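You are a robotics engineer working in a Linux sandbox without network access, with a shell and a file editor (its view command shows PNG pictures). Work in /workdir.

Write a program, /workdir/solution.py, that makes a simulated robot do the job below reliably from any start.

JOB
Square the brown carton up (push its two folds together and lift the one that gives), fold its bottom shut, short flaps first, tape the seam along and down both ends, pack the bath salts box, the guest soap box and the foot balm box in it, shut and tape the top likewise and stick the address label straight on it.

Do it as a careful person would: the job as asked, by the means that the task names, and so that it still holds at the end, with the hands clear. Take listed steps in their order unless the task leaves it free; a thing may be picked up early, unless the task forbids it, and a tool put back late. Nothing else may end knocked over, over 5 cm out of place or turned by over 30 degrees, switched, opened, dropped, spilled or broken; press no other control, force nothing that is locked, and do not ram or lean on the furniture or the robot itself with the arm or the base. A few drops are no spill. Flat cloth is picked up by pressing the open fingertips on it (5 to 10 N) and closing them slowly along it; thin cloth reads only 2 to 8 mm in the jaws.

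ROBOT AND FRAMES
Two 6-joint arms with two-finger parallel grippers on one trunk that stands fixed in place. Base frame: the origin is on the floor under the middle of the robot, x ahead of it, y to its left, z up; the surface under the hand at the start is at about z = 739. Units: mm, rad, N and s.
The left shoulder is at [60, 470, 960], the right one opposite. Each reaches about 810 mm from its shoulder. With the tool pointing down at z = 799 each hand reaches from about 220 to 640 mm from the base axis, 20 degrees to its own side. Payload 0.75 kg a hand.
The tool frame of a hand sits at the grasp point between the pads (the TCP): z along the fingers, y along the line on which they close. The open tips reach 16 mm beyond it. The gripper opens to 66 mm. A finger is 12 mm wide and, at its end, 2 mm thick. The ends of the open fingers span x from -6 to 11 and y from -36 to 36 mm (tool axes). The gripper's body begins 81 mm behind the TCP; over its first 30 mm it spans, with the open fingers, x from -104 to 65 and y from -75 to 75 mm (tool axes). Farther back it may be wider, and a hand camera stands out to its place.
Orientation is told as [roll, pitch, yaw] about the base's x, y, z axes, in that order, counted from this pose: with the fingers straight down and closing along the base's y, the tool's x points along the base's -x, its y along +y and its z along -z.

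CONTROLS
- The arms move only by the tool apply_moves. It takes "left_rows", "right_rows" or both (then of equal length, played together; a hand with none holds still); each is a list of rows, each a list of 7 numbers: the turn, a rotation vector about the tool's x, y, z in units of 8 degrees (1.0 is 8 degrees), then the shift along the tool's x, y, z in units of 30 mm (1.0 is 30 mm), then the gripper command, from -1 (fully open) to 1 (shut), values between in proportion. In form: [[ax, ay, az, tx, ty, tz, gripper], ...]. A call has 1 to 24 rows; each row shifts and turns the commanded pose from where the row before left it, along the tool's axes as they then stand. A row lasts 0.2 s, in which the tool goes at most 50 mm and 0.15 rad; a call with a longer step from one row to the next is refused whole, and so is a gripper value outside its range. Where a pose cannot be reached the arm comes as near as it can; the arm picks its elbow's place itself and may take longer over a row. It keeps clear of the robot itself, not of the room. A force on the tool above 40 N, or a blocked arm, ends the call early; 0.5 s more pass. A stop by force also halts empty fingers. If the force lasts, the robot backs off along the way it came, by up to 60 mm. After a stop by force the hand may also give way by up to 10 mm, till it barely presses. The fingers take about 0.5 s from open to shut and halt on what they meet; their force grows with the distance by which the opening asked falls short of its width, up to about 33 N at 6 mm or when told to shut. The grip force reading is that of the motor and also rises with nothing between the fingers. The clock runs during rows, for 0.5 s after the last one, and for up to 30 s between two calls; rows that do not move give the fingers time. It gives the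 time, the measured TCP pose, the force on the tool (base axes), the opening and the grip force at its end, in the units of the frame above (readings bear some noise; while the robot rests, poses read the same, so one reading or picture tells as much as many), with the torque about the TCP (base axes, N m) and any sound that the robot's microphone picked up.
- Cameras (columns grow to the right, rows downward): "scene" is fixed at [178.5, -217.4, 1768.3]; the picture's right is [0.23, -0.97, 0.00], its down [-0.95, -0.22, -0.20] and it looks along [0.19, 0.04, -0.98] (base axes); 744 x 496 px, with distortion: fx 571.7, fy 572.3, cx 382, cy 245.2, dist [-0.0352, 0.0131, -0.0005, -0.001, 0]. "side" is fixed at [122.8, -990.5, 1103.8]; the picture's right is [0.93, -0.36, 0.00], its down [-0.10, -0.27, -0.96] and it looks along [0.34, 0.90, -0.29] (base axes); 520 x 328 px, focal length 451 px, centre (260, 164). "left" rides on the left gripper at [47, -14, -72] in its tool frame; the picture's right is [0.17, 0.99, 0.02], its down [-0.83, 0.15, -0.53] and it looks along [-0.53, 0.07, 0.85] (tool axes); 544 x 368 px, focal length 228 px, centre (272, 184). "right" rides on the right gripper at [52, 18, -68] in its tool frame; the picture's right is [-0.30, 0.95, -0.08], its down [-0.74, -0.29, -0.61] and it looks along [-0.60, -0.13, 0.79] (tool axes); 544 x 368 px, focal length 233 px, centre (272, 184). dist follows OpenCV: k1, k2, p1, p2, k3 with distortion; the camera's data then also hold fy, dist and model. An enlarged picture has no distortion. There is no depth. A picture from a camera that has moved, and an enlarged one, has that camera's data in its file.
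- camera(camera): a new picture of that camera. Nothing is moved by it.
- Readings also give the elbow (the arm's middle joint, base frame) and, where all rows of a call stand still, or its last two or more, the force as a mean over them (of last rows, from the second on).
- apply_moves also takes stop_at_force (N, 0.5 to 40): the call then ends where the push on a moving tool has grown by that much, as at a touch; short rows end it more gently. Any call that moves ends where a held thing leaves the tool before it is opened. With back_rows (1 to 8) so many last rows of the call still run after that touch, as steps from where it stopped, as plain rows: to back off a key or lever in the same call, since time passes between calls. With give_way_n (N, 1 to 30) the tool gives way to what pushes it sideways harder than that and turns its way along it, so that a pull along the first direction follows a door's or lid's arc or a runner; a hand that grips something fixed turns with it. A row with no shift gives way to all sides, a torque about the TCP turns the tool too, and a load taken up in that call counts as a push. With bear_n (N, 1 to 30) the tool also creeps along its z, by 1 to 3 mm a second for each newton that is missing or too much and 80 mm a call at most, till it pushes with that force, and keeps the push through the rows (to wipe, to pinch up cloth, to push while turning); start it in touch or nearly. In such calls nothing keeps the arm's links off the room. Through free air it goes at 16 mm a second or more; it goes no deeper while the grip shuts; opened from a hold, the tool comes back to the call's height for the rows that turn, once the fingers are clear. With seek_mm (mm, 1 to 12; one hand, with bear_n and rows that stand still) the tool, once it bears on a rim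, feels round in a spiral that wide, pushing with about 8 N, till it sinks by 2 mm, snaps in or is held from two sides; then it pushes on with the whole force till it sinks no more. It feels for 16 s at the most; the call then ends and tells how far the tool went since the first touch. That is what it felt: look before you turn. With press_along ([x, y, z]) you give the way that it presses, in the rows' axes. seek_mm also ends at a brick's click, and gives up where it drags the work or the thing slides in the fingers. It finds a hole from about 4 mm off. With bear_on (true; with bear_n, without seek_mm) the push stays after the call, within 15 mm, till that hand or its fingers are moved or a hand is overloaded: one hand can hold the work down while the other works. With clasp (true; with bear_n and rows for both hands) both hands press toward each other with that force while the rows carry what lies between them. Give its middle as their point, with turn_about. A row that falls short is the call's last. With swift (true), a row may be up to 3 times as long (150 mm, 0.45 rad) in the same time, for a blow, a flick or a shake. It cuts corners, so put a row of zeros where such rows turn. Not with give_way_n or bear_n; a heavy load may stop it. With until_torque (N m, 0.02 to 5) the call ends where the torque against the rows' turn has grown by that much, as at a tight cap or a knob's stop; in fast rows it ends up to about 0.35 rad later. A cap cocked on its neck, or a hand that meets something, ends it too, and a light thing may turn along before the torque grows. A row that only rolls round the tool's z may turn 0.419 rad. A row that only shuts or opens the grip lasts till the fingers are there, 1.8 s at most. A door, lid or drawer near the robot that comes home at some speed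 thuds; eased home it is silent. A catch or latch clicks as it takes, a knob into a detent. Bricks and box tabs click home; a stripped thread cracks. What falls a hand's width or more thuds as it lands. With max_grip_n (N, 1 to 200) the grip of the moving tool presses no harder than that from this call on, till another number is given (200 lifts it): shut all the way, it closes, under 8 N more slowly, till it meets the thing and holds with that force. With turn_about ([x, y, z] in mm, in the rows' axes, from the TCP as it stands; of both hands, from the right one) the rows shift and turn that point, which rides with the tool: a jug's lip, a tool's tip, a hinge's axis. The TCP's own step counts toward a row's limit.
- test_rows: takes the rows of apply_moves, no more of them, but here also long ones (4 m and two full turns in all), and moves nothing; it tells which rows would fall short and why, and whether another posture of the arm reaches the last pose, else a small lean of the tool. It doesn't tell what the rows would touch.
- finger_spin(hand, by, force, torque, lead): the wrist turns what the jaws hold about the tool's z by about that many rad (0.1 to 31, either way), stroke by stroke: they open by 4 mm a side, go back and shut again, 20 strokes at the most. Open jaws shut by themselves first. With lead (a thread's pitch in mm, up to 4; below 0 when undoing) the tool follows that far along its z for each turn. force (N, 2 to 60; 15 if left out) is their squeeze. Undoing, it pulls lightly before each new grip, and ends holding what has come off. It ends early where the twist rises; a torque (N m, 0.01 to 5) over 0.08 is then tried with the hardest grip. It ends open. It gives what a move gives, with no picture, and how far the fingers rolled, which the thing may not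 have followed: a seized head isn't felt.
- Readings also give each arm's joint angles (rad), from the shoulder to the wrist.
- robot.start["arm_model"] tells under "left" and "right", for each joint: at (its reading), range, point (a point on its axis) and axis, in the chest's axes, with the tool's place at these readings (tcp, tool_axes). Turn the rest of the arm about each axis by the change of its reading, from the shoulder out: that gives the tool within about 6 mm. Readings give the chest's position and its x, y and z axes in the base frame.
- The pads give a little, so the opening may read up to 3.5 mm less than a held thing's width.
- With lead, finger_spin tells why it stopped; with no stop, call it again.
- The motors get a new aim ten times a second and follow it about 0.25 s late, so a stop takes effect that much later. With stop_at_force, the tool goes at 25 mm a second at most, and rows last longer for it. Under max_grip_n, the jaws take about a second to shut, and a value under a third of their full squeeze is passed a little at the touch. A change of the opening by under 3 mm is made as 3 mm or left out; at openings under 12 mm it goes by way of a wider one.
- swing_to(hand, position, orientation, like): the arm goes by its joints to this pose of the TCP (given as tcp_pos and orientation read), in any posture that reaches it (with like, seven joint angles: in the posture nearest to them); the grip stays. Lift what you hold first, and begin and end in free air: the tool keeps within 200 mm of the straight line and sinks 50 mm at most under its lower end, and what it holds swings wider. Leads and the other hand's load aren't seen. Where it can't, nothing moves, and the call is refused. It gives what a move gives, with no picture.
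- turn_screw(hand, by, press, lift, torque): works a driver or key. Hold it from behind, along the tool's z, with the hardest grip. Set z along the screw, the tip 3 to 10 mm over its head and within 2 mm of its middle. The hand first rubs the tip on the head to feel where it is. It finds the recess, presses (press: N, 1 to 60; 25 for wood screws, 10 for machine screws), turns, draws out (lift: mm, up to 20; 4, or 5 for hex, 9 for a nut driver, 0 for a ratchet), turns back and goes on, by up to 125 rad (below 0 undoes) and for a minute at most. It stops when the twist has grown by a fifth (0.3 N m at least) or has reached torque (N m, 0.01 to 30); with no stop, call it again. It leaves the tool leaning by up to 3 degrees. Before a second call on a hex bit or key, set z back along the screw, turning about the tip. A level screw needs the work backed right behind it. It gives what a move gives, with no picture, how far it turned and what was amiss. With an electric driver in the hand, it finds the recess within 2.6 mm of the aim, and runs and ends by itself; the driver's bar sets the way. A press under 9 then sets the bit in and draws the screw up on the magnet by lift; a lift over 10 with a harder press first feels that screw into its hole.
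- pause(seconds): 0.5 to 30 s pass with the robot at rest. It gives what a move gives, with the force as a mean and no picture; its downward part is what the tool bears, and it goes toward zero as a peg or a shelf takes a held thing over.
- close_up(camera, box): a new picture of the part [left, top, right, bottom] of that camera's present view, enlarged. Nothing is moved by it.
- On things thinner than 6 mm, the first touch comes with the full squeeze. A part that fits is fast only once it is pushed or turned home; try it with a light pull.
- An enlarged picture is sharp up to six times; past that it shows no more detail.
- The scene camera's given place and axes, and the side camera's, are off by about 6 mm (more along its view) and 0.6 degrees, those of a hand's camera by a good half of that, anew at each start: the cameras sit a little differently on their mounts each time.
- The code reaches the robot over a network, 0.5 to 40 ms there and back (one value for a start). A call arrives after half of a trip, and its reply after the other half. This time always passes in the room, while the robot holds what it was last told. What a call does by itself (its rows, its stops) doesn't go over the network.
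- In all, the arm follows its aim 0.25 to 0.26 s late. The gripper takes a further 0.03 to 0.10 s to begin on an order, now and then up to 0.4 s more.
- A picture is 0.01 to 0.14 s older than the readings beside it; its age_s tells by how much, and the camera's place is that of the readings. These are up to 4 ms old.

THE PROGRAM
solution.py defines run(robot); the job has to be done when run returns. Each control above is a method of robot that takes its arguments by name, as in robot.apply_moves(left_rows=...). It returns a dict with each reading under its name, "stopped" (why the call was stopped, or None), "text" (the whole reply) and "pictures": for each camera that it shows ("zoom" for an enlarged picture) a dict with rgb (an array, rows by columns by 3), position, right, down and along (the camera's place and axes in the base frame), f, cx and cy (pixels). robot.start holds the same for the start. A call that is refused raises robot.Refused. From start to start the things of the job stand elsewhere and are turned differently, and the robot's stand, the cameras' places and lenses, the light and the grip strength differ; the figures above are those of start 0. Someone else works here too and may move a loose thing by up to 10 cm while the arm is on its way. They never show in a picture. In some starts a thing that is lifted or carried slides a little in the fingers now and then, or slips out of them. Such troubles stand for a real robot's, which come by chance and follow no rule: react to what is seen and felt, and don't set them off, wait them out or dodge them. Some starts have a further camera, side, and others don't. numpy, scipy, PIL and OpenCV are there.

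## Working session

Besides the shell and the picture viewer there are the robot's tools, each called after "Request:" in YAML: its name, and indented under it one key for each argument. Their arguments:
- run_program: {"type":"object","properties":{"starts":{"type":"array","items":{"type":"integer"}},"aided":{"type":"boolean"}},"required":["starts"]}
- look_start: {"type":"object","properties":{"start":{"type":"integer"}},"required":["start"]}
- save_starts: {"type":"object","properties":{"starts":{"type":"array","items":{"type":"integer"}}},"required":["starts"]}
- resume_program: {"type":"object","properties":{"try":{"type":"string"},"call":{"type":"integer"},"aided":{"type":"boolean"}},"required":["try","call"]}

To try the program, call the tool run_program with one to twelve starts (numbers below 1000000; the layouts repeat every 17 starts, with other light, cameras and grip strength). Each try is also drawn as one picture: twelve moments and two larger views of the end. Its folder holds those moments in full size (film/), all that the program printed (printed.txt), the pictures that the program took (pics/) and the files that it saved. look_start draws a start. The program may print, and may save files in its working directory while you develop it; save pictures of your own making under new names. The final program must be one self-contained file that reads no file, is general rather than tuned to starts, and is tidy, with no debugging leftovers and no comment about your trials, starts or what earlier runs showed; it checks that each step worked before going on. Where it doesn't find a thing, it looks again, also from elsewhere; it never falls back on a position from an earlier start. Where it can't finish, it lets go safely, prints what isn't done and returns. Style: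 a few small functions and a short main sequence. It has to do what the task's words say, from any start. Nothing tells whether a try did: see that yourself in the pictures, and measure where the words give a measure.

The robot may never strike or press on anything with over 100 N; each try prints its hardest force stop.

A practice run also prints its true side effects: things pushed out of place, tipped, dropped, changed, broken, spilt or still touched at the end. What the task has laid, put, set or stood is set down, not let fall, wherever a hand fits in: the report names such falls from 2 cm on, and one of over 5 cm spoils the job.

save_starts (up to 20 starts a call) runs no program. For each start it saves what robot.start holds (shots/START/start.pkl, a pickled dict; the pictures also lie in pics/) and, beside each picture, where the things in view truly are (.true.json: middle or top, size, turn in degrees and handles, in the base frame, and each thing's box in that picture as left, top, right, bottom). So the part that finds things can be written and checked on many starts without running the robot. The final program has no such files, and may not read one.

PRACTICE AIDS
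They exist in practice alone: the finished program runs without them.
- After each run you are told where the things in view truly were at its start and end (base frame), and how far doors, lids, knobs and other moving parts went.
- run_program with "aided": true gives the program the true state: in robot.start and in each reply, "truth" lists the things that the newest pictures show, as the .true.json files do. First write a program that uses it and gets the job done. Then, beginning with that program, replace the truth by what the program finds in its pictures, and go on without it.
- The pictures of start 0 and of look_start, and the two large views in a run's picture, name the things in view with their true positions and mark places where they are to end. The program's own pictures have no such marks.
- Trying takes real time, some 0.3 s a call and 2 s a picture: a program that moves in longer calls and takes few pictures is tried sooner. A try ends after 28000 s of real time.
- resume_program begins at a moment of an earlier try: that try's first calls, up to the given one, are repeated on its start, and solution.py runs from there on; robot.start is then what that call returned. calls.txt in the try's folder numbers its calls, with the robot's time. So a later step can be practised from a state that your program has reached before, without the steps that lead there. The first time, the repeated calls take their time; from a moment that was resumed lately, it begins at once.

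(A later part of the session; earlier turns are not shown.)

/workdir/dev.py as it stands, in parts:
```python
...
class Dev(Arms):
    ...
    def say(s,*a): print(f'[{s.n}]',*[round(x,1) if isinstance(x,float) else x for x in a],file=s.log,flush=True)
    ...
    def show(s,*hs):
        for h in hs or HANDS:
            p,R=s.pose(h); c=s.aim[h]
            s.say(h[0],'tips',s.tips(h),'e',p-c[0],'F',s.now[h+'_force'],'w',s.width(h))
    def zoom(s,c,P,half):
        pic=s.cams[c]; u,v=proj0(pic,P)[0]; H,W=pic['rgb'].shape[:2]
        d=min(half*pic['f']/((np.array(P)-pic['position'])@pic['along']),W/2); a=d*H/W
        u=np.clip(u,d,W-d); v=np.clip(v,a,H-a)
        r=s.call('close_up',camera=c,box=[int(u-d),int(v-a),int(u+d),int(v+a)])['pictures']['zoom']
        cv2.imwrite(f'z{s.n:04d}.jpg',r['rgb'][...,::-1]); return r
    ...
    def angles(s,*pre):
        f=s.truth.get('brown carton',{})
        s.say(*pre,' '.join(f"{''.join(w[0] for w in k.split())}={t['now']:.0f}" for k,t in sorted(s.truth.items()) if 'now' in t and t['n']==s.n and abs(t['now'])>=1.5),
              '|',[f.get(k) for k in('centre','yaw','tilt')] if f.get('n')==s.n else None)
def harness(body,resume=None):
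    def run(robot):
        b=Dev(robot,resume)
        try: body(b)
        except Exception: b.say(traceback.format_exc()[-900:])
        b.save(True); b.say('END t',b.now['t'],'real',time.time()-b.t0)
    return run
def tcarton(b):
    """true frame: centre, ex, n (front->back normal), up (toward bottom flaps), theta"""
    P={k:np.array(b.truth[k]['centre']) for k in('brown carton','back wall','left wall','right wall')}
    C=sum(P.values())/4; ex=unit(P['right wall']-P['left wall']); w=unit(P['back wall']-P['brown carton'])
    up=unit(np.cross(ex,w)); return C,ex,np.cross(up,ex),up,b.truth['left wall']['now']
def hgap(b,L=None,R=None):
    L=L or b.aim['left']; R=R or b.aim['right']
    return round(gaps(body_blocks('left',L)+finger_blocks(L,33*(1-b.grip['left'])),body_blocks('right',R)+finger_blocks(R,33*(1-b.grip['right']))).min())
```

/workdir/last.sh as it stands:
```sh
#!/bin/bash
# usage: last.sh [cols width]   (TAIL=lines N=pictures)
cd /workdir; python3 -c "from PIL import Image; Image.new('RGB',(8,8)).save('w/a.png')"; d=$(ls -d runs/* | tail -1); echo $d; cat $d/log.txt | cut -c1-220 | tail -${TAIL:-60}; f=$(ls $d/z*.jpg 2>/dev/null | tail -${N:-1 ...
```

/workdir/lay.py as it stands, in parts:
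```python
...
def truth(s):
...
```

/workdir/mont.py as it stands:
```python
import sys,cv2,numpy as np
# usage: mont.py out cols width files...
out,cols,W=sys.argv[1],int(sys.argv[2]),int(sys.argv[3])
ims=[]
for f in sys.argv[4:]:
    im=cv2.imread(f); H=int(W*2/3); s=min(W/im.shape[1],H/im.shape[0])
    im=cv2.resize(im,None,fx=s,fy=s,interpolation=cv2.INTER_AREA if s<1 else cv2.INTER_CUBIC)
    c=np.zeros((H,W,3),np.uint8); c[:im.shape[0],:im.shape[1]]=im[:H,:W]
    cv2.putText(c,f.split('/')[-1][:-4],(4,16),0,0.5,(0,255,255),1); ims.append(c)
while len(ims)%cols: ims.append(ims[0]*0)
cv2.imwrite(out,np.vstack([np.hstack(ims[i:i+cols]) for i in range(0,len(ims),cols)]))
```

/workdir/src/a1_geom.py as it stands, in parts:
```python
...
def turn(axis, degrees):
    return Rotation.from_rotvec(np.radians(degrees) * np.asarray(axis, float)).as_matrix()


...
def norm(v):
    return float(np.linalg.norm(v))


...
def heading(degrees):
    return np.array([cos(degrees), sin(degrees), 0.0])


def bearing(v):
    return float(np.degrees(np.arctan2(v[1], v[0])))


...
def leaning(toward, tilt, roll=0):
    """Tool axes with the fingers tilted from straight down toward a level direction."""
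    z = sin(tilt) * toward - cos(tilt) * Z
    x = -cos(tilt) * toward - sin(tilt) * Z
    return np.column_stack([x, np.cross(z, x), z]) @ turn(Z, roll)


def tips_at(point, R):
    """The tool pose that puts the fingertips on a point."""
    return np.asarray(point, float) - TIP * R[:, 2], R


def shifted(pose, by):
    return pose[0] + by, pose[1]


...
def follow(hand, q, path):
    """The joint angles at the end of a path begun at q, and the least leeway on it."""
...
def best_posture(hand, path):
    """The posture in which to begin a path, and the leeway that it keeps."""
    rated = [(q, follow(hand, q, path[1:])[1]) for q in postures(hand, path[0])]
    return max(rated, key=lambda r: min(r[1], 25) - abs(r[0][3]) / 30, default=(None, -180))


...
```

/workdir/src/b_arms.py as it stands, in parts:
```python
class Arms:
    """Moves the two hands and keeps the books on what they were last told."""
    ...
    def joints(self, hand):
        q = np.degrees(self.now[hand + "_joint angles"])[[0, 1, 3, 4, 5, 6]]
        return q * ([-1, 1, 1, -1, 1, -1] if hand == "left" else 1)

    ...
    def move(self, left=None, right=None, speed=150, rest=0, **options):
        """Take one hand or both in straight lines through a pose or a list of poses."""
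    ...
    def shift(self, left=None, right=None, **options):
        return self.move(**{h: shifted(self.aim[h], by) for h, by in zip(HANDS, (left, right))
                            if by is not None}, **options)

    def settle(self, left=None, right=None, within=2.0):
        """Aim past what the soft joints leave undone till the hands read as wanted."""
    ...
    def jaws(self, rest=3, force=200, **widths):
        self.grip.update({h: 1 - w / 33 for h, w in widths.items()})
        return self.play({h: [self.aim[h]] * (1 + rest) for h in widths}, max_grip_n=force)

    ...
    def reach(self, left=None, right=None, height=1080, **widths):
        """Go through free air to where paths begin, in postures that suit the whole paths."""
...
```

View /workdir/w/a.png

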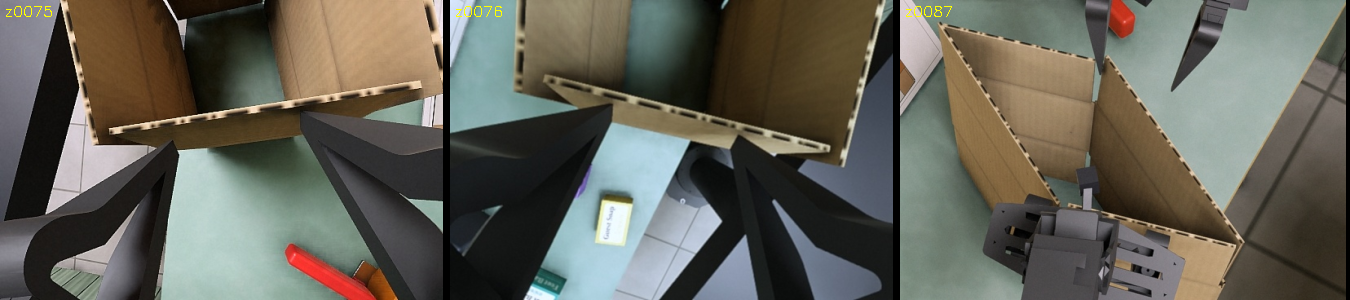

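```bash
cd /workdir && cat > solution.py <<'E'
import sys
sys.path.insert(0,'/workdir')
from dev import *
def body(b):
    C,ex,n,up,th=tcarton(b); ex=heading(bearing(ex)); n=np.cross(Z,ex); i=-heading(bearing(ex)+th-90)
    def pinch(H,a,r,roll):
        Q=turn(np.cross(Z,i),a); return tips_at(H+r*Q@Z,Q@leaning(i,0,roll))
    H=C+110*ex+46.7*Z; H2=H+[5,50,0]
    Ps=[[pinch(H,0,100,s),pinch(H,0,30,s),pinch(H+12*Z,0,30,s),pinch(H2+12*Z,0,30,s),pinch(H2,0,30,s)]+[pinch(H2,a,30,s) for a in(15,30,45)] for s in(90,-90)]
    P=max(Ps,key=lambda P:best_posture('right',P)[1]); b.say(best_posture('right',P))
    b.reach(left=(np.array([330,200,1050.]),leaning(heading(-45),20)),right=P,right_width=50); b.move(right=P[1]); b.settle(right=P[1]); b.jaws(right=0); b.angles('pinched')
    for p in P[2:]:
        assert b.move(right=p,speed=100); b.angles(b.now['right_moment']); b.show('right')
    b.zoom('side',C,300)
    b.jaws(right=66); b.angles('open'); b.move(right=pinch(H2,40,100,90 if P is Ps[0] else -90)); b.angles('rel')
    C,ex,n,up,th=tcarton(b); ex=heading(bearing(ex)); n=np.cross(Z,ex); b.say(C,ex,up)
    def fl(s,a,out=3):
        r=np.interp(a,[45,90,120],[55,45,25])
        i=s*ex; p=C-110*i+46.7*Z+r*(cos(a)*Z+sin(a)*i)+out*(sin(a)*Z-cos(a)*i)
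        return tips_at(p,leaning(i,np.interp(a,[0,90],[30,5]),180))
    A=list(range(0,121,15))
    L=[fl(1,0,25)]+[fl(1,a) for a in A]; R=[fl(-1,0,25)]+[fl(-1,a) for a in A]
    b.say(best_posture('left',L),best_posture('right',R),[hgap(b,l,r) for l,r in zip(L,R)])
    b.reach(right=R,height=1070,right_width=66); b.reach(L,height=1070,left_width=66); b.settle(L[0],R[0]); b.angles()
    for k in range(2,8):
        assert b.move(L[k],R[k],speed=60); b.angles('cmd',A[k-1]); b.show()
        if k in(7,): b.zoom('scene',C+60*Z,200)
    b.shift(90*Z-30*ex,90*Z+30*ex); b.angles('rel')
    b.zoom('scene',C+60*Z,200)
run=harness(body,('031_start8',59))
E
```

```text
(no output)
```

Request:
resume_program:
  try: "031_start8"
  call: 59
  aided: true

```text
start 8: the program ran to its end; ended at 126 s after 14 calls; force stops 0; side effects: none; picture: runs/034_start8/film.png
truly, at the start (base frame, mm): brown carton middle [495.0, -66.0, 741.0], turned -76.0 degrees; bath salts box middle [458.0, 141.0, 758.0], turned -160.0 degrees; brown carton inside top [451.0, -77.0, 818.0], turned -76.0 degrees; guest soap box middle [328.0, 153.0, 754.0], turned -63.0 degrees; foot balm box middle [361.0, 325.0, 756.0], turned 5.0 degrees; address label middle [503.0, 329.0, 814.0], turned -91.0 degrees; brown carton front bottom flap middle [408.0, -88.0, 741.0], turned to 0.0 degrees (shut 90.0, open 0.0); brown carton left bottom flap middle [404.0, -53.0, 747.0], turned to 0.0 degrees (shut 90.0, open 0.0); brown carton back bottom flap middle [445.0, -233.0, 750.0], turned to 0.0 degrees (shut 90.0, open 0.0); brown carton left wall middle [486.0, -32.0, 747.0], turned to 2.0 degrees (shut 90.0, open 0.0); label feeder middle [529.0, 328.0, 777.0], turned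 -91.0 degrees; brown carton back wall middle [531.0, -212.0, 750.0], turned to 178.0 degrees (shut 90.0, open 0.0); brown carton right bottom flap middle [457.0, -266.0, 744.0], turned to -0.0 degrees (shut 90.0, open 0.0); brown carton right wall middle [540.0, -246.0, 744.0], turned to 2.0 degrees (shut 90.0, open 0.0); brown carton left top flap middle [569.0, -11.0, 747.0], turned to 0.0 degrees (shut 90.0, open 0.0); brown carton front top flap middle [581.0, -45.0, 741.0], turned to 0.0 degrees (shut 90.0, open 0.0)
truly, at the end (base frame, mm): brown carton middle [335.0, -105.0, 866.0], turned -55.0 degrees; bath salts box middle [458.0, 141.0, 758.0], turned -160.0 degrees; brown carton inside top [398.0, -61.0, 910.0], turned -55.0 degrees; guest soap box middle [328.0, 153.0, 754.0], turned -63.0 degrees; foot balm box middle [361.0, 325.0, 756.0], turned 5.0 degrees; address label middle [503.0, 329.0, 814.0], turned -91.0 degrees; brown carton right bottom flap middle [462.0, -152.0, 949.0], turned to 16.9 degrees (shut 90.0, open 0.0); brown carton right wall middle [467.0, -162.0, 866.0], turned to 82.3 degrees (shut 90.0, open 0.0); brown carton back bottom flap middle [472.0, -35.0, 955.0], turned to -0.0 degrees (shut 90.0, open 0.0); brown carton front bottom flap middle [335.0, -105.0, 955.0], turned to 0.2 degrees (shut 90.0, open 0.0); brown carton back wall middle [472.0, -35.0, 866.0], turned to 97.7 degrees (shut 90.0, open 0.0); brown carton left bottom flap middle [340.0, 23.0, 951.0], turned to -0.6 degrees (shut 90.0, open 0.0); brown carton right top flap middle [467.0, -162.0, 781.0], turned to -0.0 degrees (shut 90.0, open 0.0); brown carton left wall middle [340.0, 22.0, 866.0], turned to 82.3 degrees (shut 90.0, open 0.0); brown carton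 back top flap middle [471.0, -35.0, 777.0], turned to 0.6 degrees (shut 90.0, open 0.0); brown carton front top flap middle [336.0, -105.0, 777.0], turned to 1.1 degrees (shut 90.0, open 0.0)
truly, parts that move: brown carton front bottom flap turns from 90 (shut) to 0 (open) degrees: 0 at the start, 0 to 0.2 on the way, 0.2 at the end; brown carton left bottom flap turns from 90 (shut) to 0 (open) degrees: 0 at the start, -0.6 to 0 on the way, -0.6 at the end; brown carton back bottom flap turns from 90 (shut) to 0 (open) degrees: 0 at the start, -2.7 to 0 on the way, -0 at the end; brown carton left wall turns from 90 (shut) to 0 (open) degrees: 2 at the start, 2 to 87.7 on the way, 82.3 at the end; brown carton back wall turns from 90 (shut) to 0 (open) degrees: 178 at the start, 92.3 to 178 on the way, 97.7 at the end; brown carton right bottom flap turns from 90 (shut) to 0 (open) degrees: -0 at the start, -4.1 to 40.6 on the way, 16.9 at the end; brown carton right wall turns from 90 (shut) to 0 (open) degrees: 2 at the start, 2 to 87.7 on the way, 82.3 at the end; brown carton left top flap turns from 90 (shut) to 0 (open) degrees: 0 at the start, 0 to 0 on the way, 0 at the end
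```

```bash
cd /workdir && ./last.sh
```

```text
runs/034_start8
[59] (array([32. , 23.6, 63. ,  0. , 93.4, 10.7]), 14.308420227256462)
[63] pinched bw=93 lw=87 rw=87 | [[342.0, -156.0, 866.0], -62.0, 90]
[64] [0.0, -0.19, -0.04] bw=93 lw=87 rbf=-2 rw=87 | [[338.0, -161.0, 869.0], -61.0, 91]
[64] r tips [ 461.2 -220.8  946.9] e [-0.9 -2.4 -7.8] F [-4.3, -1.8, -3.6] w 2.4
[65] [0.0, -0.15, 0.02] bw=96 lw=84 rbf=-4 rw=84 | [[339.0, -118.0, 872.0], -57.0, 91]
[65] r tips [ 466.  -171.4  954.6] e [-1.2 -3.1 -0.1] F [-7.3, -5.2, -2.9] w 2.4
[66] [-0.07, 0.07, -0.01] bw=97 lw=83 rbf=-3 rw=83 | [[340.0, -115.0, 868.0], -56.0, 90]
[66] r tips [ 468.6 -169.4  948.1] e [ 1.2 -1.2  5.4] F [1.7, 0.1, 3.3] w 2.4
[67] [0.39, -0.2, 0.03] bw=97 lw=83 rbf=11 rw=83 | [[340.0, -114.0, 868.0], -58.0, 91]
[67] r tips [ 465.7 -164.6  944.2] e [ 1.3 -3.8  2.6] F [-6.8, -6.9, -0.5] w 2.4
[68] [0.37, -0.13, 0.03] bw=97 lw=83 rbf=26 rw=83 | [[340.0, -114.0, 868.0], -57.0, 91]
[68] r tips [ 463.  -156.8  942.4] e [ 1.2 -2.6  3.8] F [-7.3, -8.8, 0.6] w 2.7
[69] [0.37, -0.14, 0.07] bbf=-3 bw=97 lw=83 rbf=41 rw=83 | [[341.0, -113.0, 869.0], -57.0, 91]
[69] r tips [ 461.2 -149.8  939.2] e [ 1.6 -1.4  5.4] F [-7.3, -8.3, 1.8] w 2.7
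[71] open bw=98 lw=82 rbf=17 rw=82 | [[336.0, -104.0, 866.0], -55.0, 90]
[72] STOP ['right hand out of reach, approached as far as the arm can: row 2 (row 2: the arm is stretched; short by 16.0 mm and 0.017 rad)']
[72] rel bw=98 lw=82 rbf=17 rw=82 | [[336.0, -104.0, 866.0], -55.0, 90]
[72] [404.5 -68.8 866. ] [ 0.6 -0.8  0. ] [-0.  0.  1.]
[72] (array([-58.6,   9.9,  97.6,   2.4,  42.5, 175.4]), -2.671358650370024) (array([22.6, 35.5, 57.2, 29.3, 93.5, 78.2]), 32.460476128287624) [207, 169, 137, 102, 68, 44, 26, 15, 35, 58]
[73] Traceback (most recent call last):
  File "/workdir/dev.py", line 48, in run
    try: body(b)
         ~~~~^^^
  File "solution.py", line 24, in body
    b.reach(right=R,height=1070,right_width=66); b.reach(L,height=1070,left_width=66); b.settle(L[0],R[0]); b.angles()
                                                 ~~~~~~~^^^^^^^^^^^^^^^^^^^^^^^^^^^^^
  File "/workdir/src/b_arms.py", line 96, in reach
    raise Failed(f"the {hand} hand cannot reach {path[0][0].round()}")
dev.Failed: the left hand cannot reach [323.  49. 982.]

[73] END t 126.1 real 22.3
```

View /workdir/w/a.png

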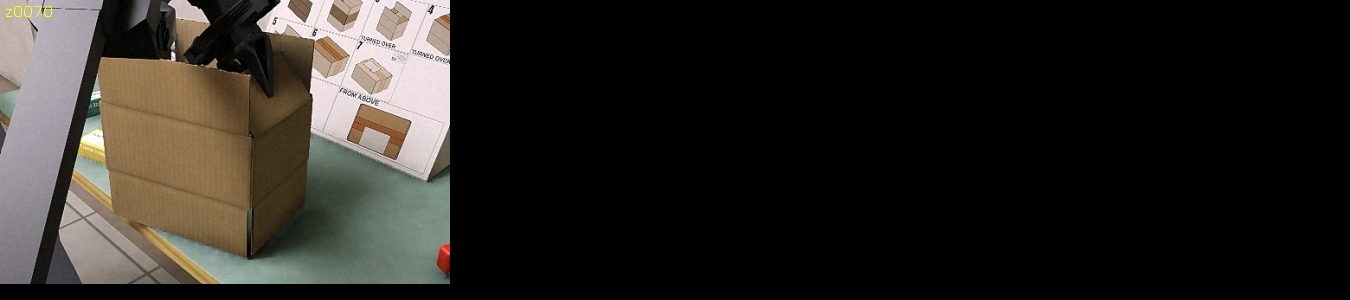

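```bash
cd /workdir && cat > solution.py <<'E'
import sys
sys.path.insert(0,'/workdir')
from dev import *
def body(b):
    C,ex,n,up,th=tcarton(b); ex=heading(bearing(ex)-4); n=np.cross(Z,ex); b.say(C,ex,up)
    def fl(s,a,out=3):
        r=np.interp(a,[45,90,120],[55,45,30])
        i=s*ex; p=C-110*i+46.7*Z+r*(cos(a)*Z+sin(a)*i)+out*(sin(a)*Z-cos(a)*i)
        return tips_at(p,leaning(i,np.interp(a,[0,90],[30,15 if s>0 else 0]),180 if s<0 else -90))
    A=list(range(0,151,15))
    L=[fl(1,0,25)]+[fl(1,a) for a in A]; R=[fl(-1,0,25)]+[fl(-1,a) for a in A]
    b.grip['left']=1.
    b.say(best_posture('left',L),best_posture('right',R),[hgap(b,l,r) for l,r in zip(L,R)])
    b.reach(L,height=1070,left_width=0); b.settle(L[0],R[0]); b.angles()
    for k in range(2,8):
        assert b.move(L[k],R[k],speed=60); b.angles('cmd',A[k-1])
        if k in(7,): b.zoom('scene',C+60*Z,200); b.show()
    b.move(L[3],R[3]); b.angles('rel')
    for k in (7,9,11):
        assert b.move(L[k],R[k],speed=100); b.angles('cmd',A[k-1]); b.show()
    b.zoom('scene',C+60*Z,200)
    b.move(L[3],R[3]); b.angles('rel')
    b.zoom('scene',C+60*Z,200)
run=harness(body,('034_start8',73))
E
```

```text
(no output)
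```

Request:
resume_program:
  try: "034_start8"
  call: 73
  aided: true

```text
start 8: the program ran to its end; ended at 143 s after 17 calls; force stops 0; side effects: none; picture: runs/035_start8/film.png
truly, at the start (base frame, mm): brown carton middle [495.0, -66.0, 741.0], turned -76.0 degrees; bath salts box middle [458.0, 141.0, 758.0], turned -160.0 degrees; brown carton inside top [451.0, -77.0, 818.0], turned -76.0 degrees; guest soap box middle [328.0, 153.0, 754.0], turned -63.0 degrees; foot balm box middle [361.0, 325.0, 756.0], turned 5.0 degrees; address label middle [503.0, 329.0, 814.0], turned -91.0 degrees; brown carton front bottom flap middle [408.0, -88.0, 741.0], turned to 0.0 degrees (shut 90.0, open 0.0); brown carton left bottom flap middle [404.0, -53.0, 747.0], turned to 0.0 degrees (shut 90.0, open 0.0); brown carton back bottom flap middle [445.0, -233.0, 750.0], turned to 0.0 degrees (shut 90.0, open 0.0); brown carton left wall middle [486.0, -32.0, 747.0], turned to 2.0 degrees (shut 90.0, open 0.0); label feeder middle [529.0, 328.0, 777.0], turned -91.0 degrees; brown carton back wall middle [531.0, -212.0, 750.0], turned to 178.0 degrees (shut 90.0, open 0.0); brown carton right bottom flap middle [457.0, -266.0, 744.0], turned to -0.0 degrees (shut 90.0, open 0.0); brown carton right wall middle [540.0, -246.0, 744.0], turned to 2.0 degrees (shut 90.0, open 0.0); brown carton left top flap middle [569.0, -11.0, 747.0], turned to 0.0 degrees (shut 90.0, open 0.0); brown carton front top flap middle [581.0, -45.0, 741.0], turned to 0.0 degrees (shut 90.0, open 0.0)
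truly, at the end (base frame, mm): brown carton middle [348.0, -117.0, 866.0], turned -52.0 degrees; bath salts box middle [458.0, 141.0, 758.0], turned -160.0 degrees; brown carton inside top [409.0, -70.0, 910.0], turned -52.0 degrees; guest soap box middle [328.0, 153.0, 754.0], turned -63.0 degrees; foot balm box middle [361.0, 325.0, 756.0], turned 5.0 degrees; address label middle [503.0, 329.0, 814.0], turned -91.0 degrees; brown carton right bottom flap middle [461.0, -136.0, 934.0], turned to 55.6 degrees (shut 90.0, open 0.0); brown carton left bottom flap middle [364.0, -14.0, 925.0], turned to 71.4 degrees (shut 90.0, open 0.0); brown carton right wall middle [479.0, -162.0, 866.0], turned to 87.2 degrees (shut 90.0, open 0.0); brown carton left wall middle [343.0, 16.0, 866.0], turned to 87.2 degrees (shut 90.0, open 0.0); brown carton front bottom flap middle [347.0, -118.0, 955.0], turned to -1.5 degrees (shut 90.0, open 0.0); brown carton back bottom flap middle [475.0, -28.0, 955.0], turned to -1.5 degrees (shut 90.0, open 0.0); brown carton back wall middle [474.0, -29.0, 866.0], turned to 92.8 degrees (shut 90.0, open 0.0); brown carton right top flap middle [479.0, -162.0, 781.0], turned to -0.0 degrees (shut 90.0, open 0.0); brown carton left top flap middle [343.0, 16.0, 781.0], turned to 0.0 degrees (shut 90.0, open 0.0); brown carton front top flap middle [349.0, -116.0, 777.0], turned to 1.6 degrees (shut 90.0, open 0.0)
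truly, parts that move: brown carton front bottom flap turns from 90 (shut) to 0 (open) degrees: 0 at the start, -7.3 to 0.2 on the way, -1.5 at the end; brown carton left bottom flap turns from 90 (shut) to 0 (open) degrees: 0 at the start, -0.6 to 140.3 on the way, 71.4 at the end; brown carton back bottom flap turns from 90 (shut) to 0 (open) degrees: 0 at the start, -7.9 to 0 on the way, -1.5 at the end; brown carton left wall turns from 90 (shut) to 0 (open) degrees: 2 at the start, 2 to 87.7 on the way, 87.2 at the end; brown carton back wall turns from 90 (shut) to 0 (open) degrees: 178 at the start, 92.3 to 178 on the way, 92.8 at the end; brown carton right bottom flap turns from 90 (shut) to 0 (open) degrees: -0 at the start, -4.1 to 109.3 on the way, 55.6 at the end; brown carton right wall turns from 90 (shut) to 0 (open) degrees: 2 at the start, 2 to 87.7 on the way, 87.2 at the end; brown carton left top flap turns from 90 (shut) to 0 (open) degrees: 0 at the start, 0 to 0 on the way, 0 at the end
```

```bash
cd /workdir && ./last.sh
```

```text
runs/035_start8
[73] [403.5 -70.  866. ] [ 0.5 -0.9  0. ] [-0.  0.  1.]
[73] (array([-56.4,  10. ,  97.5,  -2.2,  42.5, -85.8]), 30.538591215920157) (array([22.2, 31.1, 64.9, 29.7, 89. , 79.8]), 36.80073770107331) [212, 174, 142, 108, 74, 48, 29, 17, 33, 52, 60, 71]
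[76] bw=98 lw=82 rbf=17 rw=82 | [[335.0, -105.0, 866.0], -55.0, 90]
[77] cmd 15 bw=97 lbf=5 lw=83 rbf=21 rw=83 | [[352.0, -114.0, 866.0], -50.0, 90]
[78] cmd 30 bbf=-2 bw=98 lbf=18 lw=82 rbf=30 rw=82 | [[351.0, -115.0, 866.0], -50.0, 90]
[79] cmd 45 bbf=-4 bw=98 fbf=-2 lbf=33 lw=82 rbf=40 rw=82 | [[352.0, -114.0, 866.0], -50.0, 90]
[80] cmd 60 bbf=-5 bw=98 fbf=-4 lbf=44 lw=82 rbf=47 rw=82 | [[352.0, -114.0, 866.0], -50.0, 90]
[81] cmd 75 bbf=-8 bw=98 fbf=-7 lbf=55 lw=82 rbf=57 rw=82 | [[353.0, -113.0, 866.0], -50.0, 90]
[82] cmd 90 bbf=-6 bw=94 fbf=-6 lbf=73 lw=86 rbf=73 rw=86 | [[354.0, -113.0, 866.0], -50.0, 90]
[83] l tips [379.9 -13.7 926.4] e [ 9.   0.6 10.5] F [-0.5, 3.8, 6.4] w 0.0
[83] r tips [ 444.  -132.1  928.1] e [ 7.1 -6.6 12.4] F [-1.0, -3.8, 11.7] w 64.5
[84] rel bw=93 lbf=38 lw=87 rbf=42 rw=87 | [[349.0, -115.0, 866.0], -51.0, 90]
[85] cmd 90 bbf=-2 bw=93 fbf=-3 lbf=79 lw=87 rbf=77 rw=87 | [[349.0, -111.0, 866.0], -51.0, 90]
[85] l tips [374.8 -10.7 921.5] e [4.2 3.4 5.7] F [-5.1, 9.8, 4.7] w 0.0
[85] r tips [ 443.  -132.2  924. ] e [ 6.2 -6.7  8.3] F [0.4, -2.9, 9.5] w 64.8
[86] cmd 120 bbf=-2 bw=93 fbf=-4 lbf=115 lw=87 rbf=99 rw=87 | [[348.0, -111.0, 866.0], -51.0, 90]
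[86] l tips [367.6  -0.6 896.4] e [ 5.9 -1.7 -4. ] F [6.8, -10.8, 2.9] w 0.0
[86] r tips [ 441.2 -132.1  908.7] e [-4.5  8.4  8.4] F [1.5, 4.5, 7.9] w 65.1
[87] cmd 150 bbf=-2 bw=92 fbf=-5 lbf=140 lw=88 rbf=109 rw=88 | [[348.0, -112.0, 866.0], -51.0, 90]
[87] l tips [361.5   7.7 884.1] e [ 5.  -1.9 -4.2] F [6.5, -9.9, 2.7] w 0.0
[87] r tips [ 441.5 -133.7  902.8] e [-9.3 15.3 14.6] F [1.5, 7.7, 18.5] w 65.1
[89] rel bbf=-2 bw=93 fbf=-2 ftf=2 lbf=71 lw=87 rbf=56 rw=87 | [[348.0, -117.0, 866.0], -52.0, 90]
[90] END t 142.7 real 22.5
```

View /workdir/w/a.png

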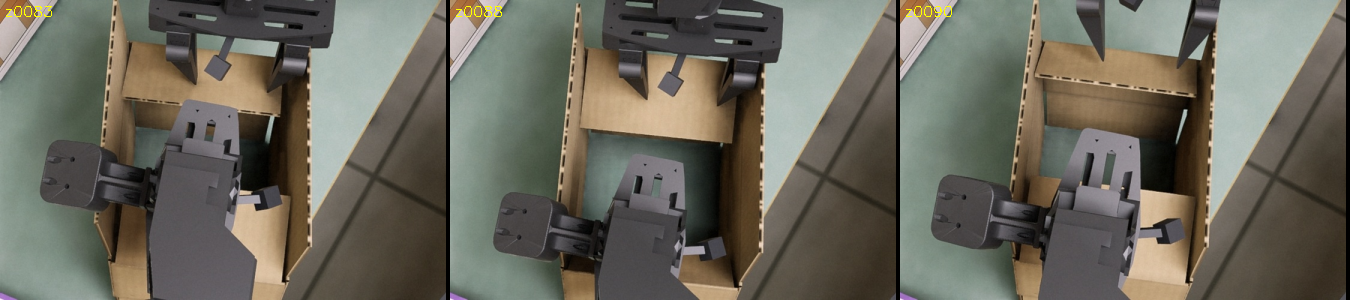

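```bash
cd /workdir && cat > solution.py <<'E'
import sys
sys.path.insert(0,'/workdir')
from dev import *
def body(b):
    C,ex,n,up,th=tcarton(b); ex=heading(bearing(ex)); n=np.cross(Z,ex); b.say(C,ex,up)
    b.shift(60*Z-20*ex,60*Z+20*ex)
    def fl(s,a,out=3):
        r=np.interp(a,[45,90],[60,48])
        i=s*n; p=C-75*i+50.5*Z+r*(cos(a)*Z+sin(a)*i)+out*(sin(a)*Z-cos(a)*i)
        if s>0: return tips_at(p,leaning(i,45,0))
        return tips_at(p-10*ex,leaning(heading(-92),45,0))
    A=list(range(0,106,15))
    L=[fl(-1,0,22)]+[fl(-1,a) for a in A]; R=[fl(1,0,22)]+[fl(1,a) for a in A]
    b.say(best_posture('left',L),best_posture('right',R),[hgap(b,l,r) for l,r in zip(L,R)])
    b.reach(L,R,height=1070); b.settle(L[0],R[0]); b.angles(); b.show()
    for k in range(2,9):
        assert b.move(L[k],R[k],speed=60); b.angles('cmd',A[k-1]); b.show()
        if k in(4,8): b.zoom('scene',C+60*Z,200)
run=harness(body,('035_start8',89))
E
```

```text
(no output)
```

Request:
resume_program:
  try: "035_start8"
  call: 89
  aided: true

```text
start 8: the program ran to its end; ended at 157 s after 12 calls; force stops 0; side effects: gift carton front bottom is still touched; gift carton back bottom is still touched; picture: runs/036_start8/film.png
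truly, at the start (base frame, mm): brown carton middle [495.0, -66.0, 741.0], turned -76.0 degrees; bath salts box middle [458.0, 141.0, 758.0], turned -160.0 degrees; brown carton inside top [451.0, -77.0, 818.0], turned -76.0 degrees; guest soap box middle [328.0, 153.0, 754.0], turned -63.0 degrees; foot balm box middle [361.0, 325.0, 756.0], turned 5.0 degrees; address label middle [503.0, 329.0, 814.0], turned -91.0 degrees; brown carton front bottom flap middle [408.0, -88.0, 741.0], turned to 0.0 degrees (shut 90.0, open 0.0); brown carton left bottom flap middle [404.0, -53.0, 747.0], turned to 0.0 degrees (shut 90.0, open 0.0); brown carton back bottom flap middle [445.0, -233.0, 750.0], turned to 0.0 degrees (shut 90.0, open 0.0); brown carton left wall middle [486.0, -32.0, 747.0], turned to 2.0 degrees (shut 90.0, open 0.0); label feeder middle [529.0, 328.0, 777.0], turned -91.0 degrees; brown carton back wall middle [531.0, -212.0, 750.0], turned to 178.0 degrees (shut 90.0, open 0.0); brown carton right bottom flap middle [457.0, -266.0, 744.0], turned to -0.0 degrees (shut 90.0, open 0.0); brown carton right wall middle [540.0, -246.0, 744.0], turned to 2.0 degrees (shut 90.0, open 0.0); brown carton left top flap middle [569.0, -11.0, 747.0], turned to 0.0 degrees (shut 90.0, open 0.0); brown carton front top flap middle [581.0, -45.0, 741.0], turned to 0.0 degrees (shut 90.0, open 0.0)
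truly, at the end (base frame, mm): brown carton middle [392.0, -107.0, 866.0], turned -49.0 degrees; bath salts box middle [458.0, 141.0, 758.0], turned -160.0 degrees; brown carton inside top [450.0, -56.0, 910.0], turned -49.0 degrees; guest soap box middle [328.0, 153.0, 754.0], turned -63.0 degrees; foot balm box middle [361.0, 325.0, 756.0], turned 5.0 degrees; address label middle [503.0, 329.0, 814.0], turned -91.0 degrees; brown carton front bottom flap middle [393.0, -106.0, 954.0], turned to 1.6 degrees (shut 90.0, open 0.0); brown carton back bottom flap middle [505.0, -7.0, 954.0], turned to 4.4 degrees (shut 90.0, open 0.0); brown carton back wall middle [508.0, -5.0, 866.0], turned to 89.6 degrees (shut 90.0, open 0.0); brown carton left bottom flap middle [401.0, 2.0, 925.0], turned to 71.2 degrees (shut 90.0, open 0.0); brown carton right bottom flap middle [502.0, -117.0, 934.0], turned to 55.5 degrees (shut 90.0, open 0.0); brown carton left wall middle [377.0, 29.0, 866.0], turned to 90.4 degrees (shut 90.0, open 0.0); brown carton front top flap middle [392.0, -107.0, 777.0], turned to -0.4 degrees (shut 90.0, open 0.0); brown carton right wall middle [523.0, -140.0, 866.0], turned to 90.4 degrees (shut 90.0, open 0.0); brown carton back top flap middle [508.0, -5.0, 777.0], turned to -0.3 degrees (shut 90.0, open 0.0); brown carton left top flap middle [377.0, 29.0, 781.0], turned to 0.0 degrees (shut 90.0, open 0.0)
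truly, parts that move: brown carton front bottom flap turns from 90 (shut) to 0 (open) degrees: 0 at the start, -7.3 to 5.8 on the way, 1.6 at the end; brown carton left bottom flap turns from 90 (shut) to 0 (open) degrees: 0 at the start, -0.6 to 140.3 on the way, 71.2 at the end; brown carton back bottom flap turns from 90 (shut) to 0 (open) degrees: 0 at the start, -7.9 to 5.9 on the way, 4.4 at the end; brown carton left wall turns from 90 (shut) to 0 (open) degrees: 2 at the start, 2 to 90.7 on the way, 90.4 at the end; brown carton back wall turns from 90 (shut) to 0 (open) degrees: 178 at the start, 89.3 to 178 on the way, 89.6 at the end; brown carton right bottom flap turns from 90 (shut) to 0 (open) degrees: -0 at the start, -0 to 109.3 on the way, 55.5 at the end; brown carton right wall turns from 90 (shut) to 0 (open) degrees: 2 at the start, 2 to 90.7 on the way, 90.4 at the end; brown carton left top flap turns from 90 (shut) to 0 (open) degrees: 0 at the start, 0 to 0 on the way, 0 at the end
```

```bash
cd /workdir && ./last.sh
```

```text
runs/036_start8
[89] [411. -73. 866.] [ 0.6 -0.8  0. ] [-0.  0.  1.]
[90] (array([-37.1,  39.5,  55.2, -40.7,  62.4,  66.9]), 30.544449697629325) (array([ 58.1,  -7.3, 124.2, -37.1,  24.5,  49.6]), 2.5758372186555825) [146, 114, 87, 62, 41, 29, 25, 28, 29]
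[95] bbf=-2 bw=93 fbf=-2 ftf=2 lbf=71 lw=87 rbf=56 rw=87 | [[348.0, -117.0, 866.0], -52.0, 90]
[95] l tips [479.9  -7.4 969.9] e [  1.2  -1.5 -15.2] F [7.7, -6.4, -0.3] w 0.0
[95] r tips [ 334.7 -131.9  975.8] e [-1.5 -4.9 -3.7] F [-2.7, -5.0, -1.3] w 65.6
[96] cmd 15 bbf=3 bw=91 fbf=6 lbf=71 lw=89 rbf=56 rw=89 | [[356.0, -123.0, 869.0], -51.0, 91]
[96] l tips [472.1 -14.9 961.5] e [ 17.3  12.1 -13.5] F [10.6, -3.8, 1.7] w 0.0
[96] r tips [ 354.3 -116.1  969.8] e [-7.1 -5.2 -5.3] F [-7.0, -7.2, 0.4] w 65.6
[97] cmd 30 bbf=4 btf=5 bw=91 fbf=6 lbf=71 lw=89 rbf=56 rw=89 | [[370.0, -117.0, 866.0], -50.0, 90]
[97] l tips [482.1  -8.1 961.1] e [38.5 27.9 -8.7] F [14.2, -0.1, 3.4] w 0.0
[97] r tips [ 362.4 -106.6  962.9] e [-10.6  -4.5  -6.9] F [-11.0, -10.9, 0.2] w 65.6
[98] cmd 45 bbf=6 btf=10 bw=89 fbf=4 lbf=71 lw=91 rbf=56 rw=91 | [[382.0, -113.0, 866.0], -50.0, 90]
[98] l tips [490.3  -2.  959.6] e [56.3 41.9 -1.4] F [15.2, 3.9, 7.0] w 0.0
[98] r tips [369.  -99.5 950.6] e [-14.1  -5.2 -10.1] F [-15.6, -15.7, 1.3] w 65.6
[100] cmd 60 bbf=6 btf=12 bw=89 fbf=3 ftf=-2 lbf=71 lw=91 rbf=56 rw=91 | [[388.0, -110.0, 866.0], -49.0, 90]
[100] l tips [497.1   1.2 959.5] e [68.  49.3 12.3] F [15.3, 8.4, 10.6] w 0.0
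[100] r tips [372.7 -95.  937.2] e [-15.8  -4.8  -9.5] F [-16.9, -15.6, 3.1] w 65.6
[101] STOP ['stopped in row 2 (left hand): the arm was blocked (hand on something outside); the commanded pose is now the measured one']
[101] Traceback (most recent call last):
  File "/workdir/dev.py", line 48, in run
    try: body(b)
         ~~~~^^^
  File "solution.py", line 17, in body
    assert b.move(L[k],R[k],speed=60); b.angles('cmd',A[k-1]); b.show()
           ~~~~~~^^^^^^^^^^^^^^^^^^^^
AssertionError

[101] END t 156.7 real 16.5
```

View /workdir/w/a.png

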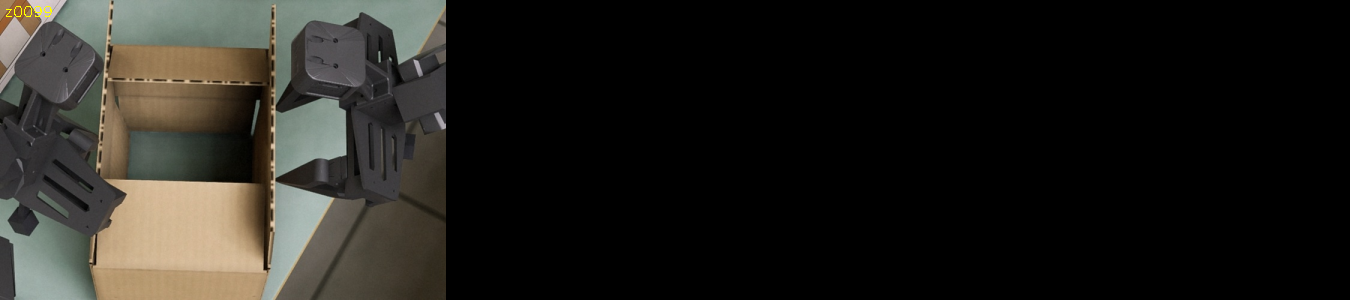

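```bash
cd /workdir && cat > solution.py <<'E'
import sys
sys.path.insert(0,'/workdir')
from dev import *
def over(b,amax):
    C,ex,n,up,th=tcarton(b); ex=heading(bearing(ex)); n=np.cross(Z,ex)
    def fl(s,a,out=3):
        r=np.interp(a,[45,90,120],[50,42,28])
        i=s*ex; p=C-108*i+46.7*Z+r*(cos(a)*Z+sin(a)*i)+out*(sin(a)*Z-cos(a)*i)
        return tips_at(p,leaning(i,np.interp(a,[45,120],[15,0]),-90))
    A=list(range(45,amax+1,15))
    L=[fl(1,45,25)]+[fl(1,a) for a in A]; R=[fl(-1,45,25)]+[fl(-1,a) for a in A]
    b.reach([shifted(L[0],50*Z)]+L,[shifted(R[0],50*Z)]+R,height=1070,left_width=0,right_width=0); b.move(L[0],R[0]); b.settle(L[0],R[0])
    b.move(L[1:4],R[1:4]); b.move(right=R[4:]); b.angles('R'); b.move(left=L[4:]); b.angles('over',amax); b.show(); b.move(left=L[3]); b.move(L[0],R[0]); b.shift(50*Z-15*ex,50*Z+15*ex); b.angles('rel')
def longs(b):
    C,ex,n,up,th=tcarton(b); ex=heading(bearing(ex)); n=np.cross(Z,ex)
    def fl(s,a,out=3):
        r=np.interp(a,[45,90],[62,48])
        i=s*n; p=C-75*i+50.5*Z+r*(cos(a)*Z+sin(a)*i)+out*(sin(a)*Z-cos(a)*i)
        if s>0: return tips_at(p,leaning(i,40,0))
        return tips_at(p-10*ex,leaning(heading(-92),45,0))
    A=list(range(0,106,15))
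    L=[fl(-1,0,22)]+[fl(-1,a,-25*cos(min(a,90))) for a in A]; R=[fl(1,0,22)]+[fl(1,a) for a in A]
    b.reach(L,R,height=1070,right_width=66); b.settle(L[0],R[0])
    for k in range(2,9):
        assert b.move(L[k],R[k],speed=80); b.angles('cmd',A[k-1])
        if k==3 and b.truth['front bottom flap']['now']+b.truth['back bottom flap']['now']<30:
            b.show(); b.move(L[0],R[0]); b.shift(40*Z,40*Z); return False
    b.show(); b.zoom('scene',C+60*Z,200)
    return True
def body(b):
    for amax in (150,195):
        over(b,amax)
        if longs(b): break
run=harness(body,('035_start8',89))
E
```

```text
(no output)
```

Request:
resume_program:
  try: "035_start8"
  call: 89
  aided: true

```text
start 8: the program ran to its end; ended at 143 s after 0 calls; force stops 0; side effects: none; picture: runs/037_start8/film.png
truly, at the start (base frame, mm): brown carton middle [495.0, -66.0, 741.0], turned -76.0 degrees; bath salts box middle [458.0, 141.0, 758.0], turned -160.0 degrees; brown carton inside top [451.0, -77.0, 818.0], turned -76.0 degrees; guest soap box middle [328.0, 153.0, 754.0], turned -63.0 degrees; foot balm box middle [361.0, 325.0, 756.0], turned 5.0 degrees; address label middle [503.0, 329.0, 814.0], turned -91.0 degrees; brown carton front bottom flap middle [408.0, -88.0, 741.0], turned to 0.0 degrees (shut 90.0, open 0.0); brown carton left bottom flap middle [404.0, -53.0, 747.0], turned to 0.0 degrees (shut 90.0, open 0.0); brown carton back bottom flap middle [445.0, -233.0, 750.0], turned to 0.0 degrees (shut 90.0, open 0.0); brown carton left wall middle [486.0, -32.0, 747.0], turned to 2.0 degrees (shut 90.0, open 0.0); label feeder middle [529.0, 328.0, 777.0], turned -91.0 degrees; brown carton back wall middle [531.0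, -212.0, 750.0], turned to 178.0 degrees (shut 90.0, open 0.0); brown carton right bottom flap middle [457.0, -266.0, 744.0], turned to -0.0 degrees (shut 90.0, open 0.0); brown carton right wall middle [540.0, -246.0, 744.0], turned to 2.0 degrees (shut 90.0, open 0.0); brown carton left top flap middle [569.0, -11.0, 747.0], turned to 0.0 degrees (shut 90.0, open 0.0); brown carton front top flap middle [581.0, -45.0, 741.0], turned to 0.0 degrees (shut 90.0, open 0.0)
truly, at the end (base frame, mm): brown carton middle [348.0, -117.0, 866.0], turned -52.0 degrees; bath salts box middle [458.0, 141.0, 758.0], turned -160.0 degrees; brown carton inside top [409.0, -70.0, 910.0], turned -52.0 degrees; guest soap box middle [328.0, 153.0, 754.0], turned -63.0 degrees; foot balm box middle [361.0, 325.0, 756.0], turned 5.0 degrees; address label middle [503.0, 329.0, 814.0], turned -91.0 degrees; brown carton right bottom flap middle [461.0, -136.0, 934.0], turned to 55.6 degrees (shut 90.0, open 0.0); brown carton left bottom flap middle [364.0, -14.0, 925.0], turned to 71.4 degrees (shut 90.0, open 0.0); brown carton right wall middle [479.0, -162.0, 866.0], turned to 87.2 degrees (shut 90.0, open 0.0); brown carton left wall middle [343.0, 16.0, 866.0], turned to 87.2 degrees (shut 90.0, open 0.0); brown carton front bottom flap middle [347.0, -118.0, 955.0], turned to -1.5 degrees (shut 90.0, open 0.0); brown carton back bottom flap middle [475.0, -28.0, 955.0], turned to -1.5 degrees (shut 90.0, open 0.0); brown carton back wall middle [474.0, -29.0, 866.0], turned to 92.8 degrees (shut 90.0, open 0.0); brown carton right top flap middle [479.0, -162.0, 781.0], turned to -0.0 degrees (shut 90.0, open 0.0); brown carton left top flap middle [343.0, 16.0, 781.0], turned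 to 0.0 degrees (shut 90.0, open 0.0); brown carton front top flap middle [349.0, -116.0, 777.0], turned to 1.6 degrees (shut 90.0, open 0.0)
truly, parts that move: brown carton front bottom flap turns from 90 (shut) to 0 (open) degrees: 0 at the start, -1.5 to 0 on the way, -1.5 at the end; brown carton left bottom flap turns from 90 (shut) to 0 (open) degrees: 0 at the start, 0 to 71.4 on the way, 71.4 at the end; brown carton back bottom flap turns from 90 (shut) to 0 (open) degrees: 0 at the start, -1.5 to 0 on the way, -1.5 at the end; brown carton left wall turns from 90 (shut) to 0 (open) degrees: 2 at the start, 2 to 87.2 on the way, 87.2 at the end; brown carton back wall turns from 90 (shut) to 0 (open) degrees: 178 at the start, 92.8 to 178 on the way, 92.8 at the end; brown carton right bottom flap turns from 90 (shut) to 0 (open) degrees: -0 at the start, -0 to 55.6 on the way, 55.6 at the end; brown carton right wall turns from 90 (shut) to 0 (open) degrees: 2 at the start, 2 to 87.2 on the way, 87.2 at the end; brown carton left top flap turns from 90 (shut) to 0 (open) degrees: 0 at the start, 0 to 0 on the way, 0 at the end
```

```bash
cd /workdir && ./last.sh 1 600
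```

```text
runs/037_start8
[89] Traceback (most recent call last):
  File "/workdir/dev.py", line 48, in run
    try: body(b)
         ~~~~^^^
  File "solution.py", line 32, in body
    over(b,amax)
    ~~~~^^^^^^^^
  File "solution.py", line 12, in over
    b.reach([shifted(L[0],50*Z)]+L,[shifted(R[0],50*Z)]+R,height=1070,left_width=0,right_width=0); b.move(L[0],R[0]); b.settle(L[0],R[0])
    ~~~~~~~^^^^^^^^^^^^^^^^^^^^^^^^^^^^^^^^^^^^^^^^^^^^^^^^^^^^^^^^^^^^^^^^^^^^^^^^^^^^^^^^^^^^^^
  File "/workdir/src/b_arms.py", line 96, in reach
    raise Failed(f"the {hand} hand cannot reach {path[0][0].round()}")
dev.Failed: the right hand cannot reach [ 468. -148. 1031.]

[89] END t 142.7 real 0.0
```

View /workdir/w/a.png

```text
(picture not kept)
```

```bash
cd /workdir && cat > dry.py <<'E'
"""dry run of solution.py on an ideal robot (truth frozen): catches reach errors and exceptions"""
import sys,os,re,pickle; sys.path.insert(0,'/workdir'); os.makedirs('/workdir/w/dry',exist_ok=True); os.chdir('/workdir/w/dry')
from dev import *
import solution
m=re.search(r"harness\(body,\('(\w+)',(\d+)\)",open('/workdir/solution.py').read())
class Mock:
    Refused=ValueError
    def __init__(s):
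        if m: d=pickle.loads(pickle.load(open(f'/workdir/runs/{m[1]}/hist.pkl','rb'))[int(m[2])]); s.start=dict(d['now']); s.aim=dict(d['aim'])
        else:
            import lay; s.start=pickle.load(open(f'/workdir/shots/{sys.argv[1]}/start.pkl','rb')); s.start['truth']=list(lay.truth(int(sys.argv[1])).values())
        a=Arms(s); s.q={h:a.joints(h) for h in HANDS}; s.now=dict(s.start)
        if not m: s.aim=dict(a.aim)
    def apply_moves(s,**kw):
        for h in HANDS:
            for r in kw.get(h+'_rows',[]):
                p,R=s.aim[h]; r=np.array(r); assert norm(r[:3])*8<=8.6 and norm(r[3:6])*30<=50
                s.aim[h]=p,R=p+R@r[3:6]*30,R@turn(r[:3],8); s.q[h],room=follow(h,s.q[h],[(p,R)])
                if room<-8: print('DRY limit',h,p.round(),s.q[h].round(),room)
                q=np.radians(s.q[h]*([-1,1,1,-1,1,-1] if h=='left' else 1))
                s.now.update({h+'_tcp_pos':list(p),h+'_orientation':list(Rotation.from_matrix(R@np.diag([-1.,1,-1])).as_euler('xyz')),h+'_grip_width':max(33*(1-r[6]),2.5),h+'_joint angles':list(np.insert(q,2,0))})
        return {**s.now,'text':'t:','stopped':None}
    def pause(s,**k): return s.apply_moves()
    def close_up(s,**k): return {'pictures':{'zoom':{'rgb':np.zeros((8,8,3),np.uint8)}}}
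    def camera(s,camera): return {'pictures':{camera:{'rgb':np.zeros((8,8,3),np.uint8)}}}
solution.run(Mock())
t=open('log.txt').read(); print(t if os.environ.get('ALL') else t[-700:] if 'Error' in t or 'Failed' in t else 'dry ok')
E
sed -i 's/\[15,0\]),-90))/[15,0]),-90*s))/' solution.py; python3 dry.py
```

```text
dry ok
```

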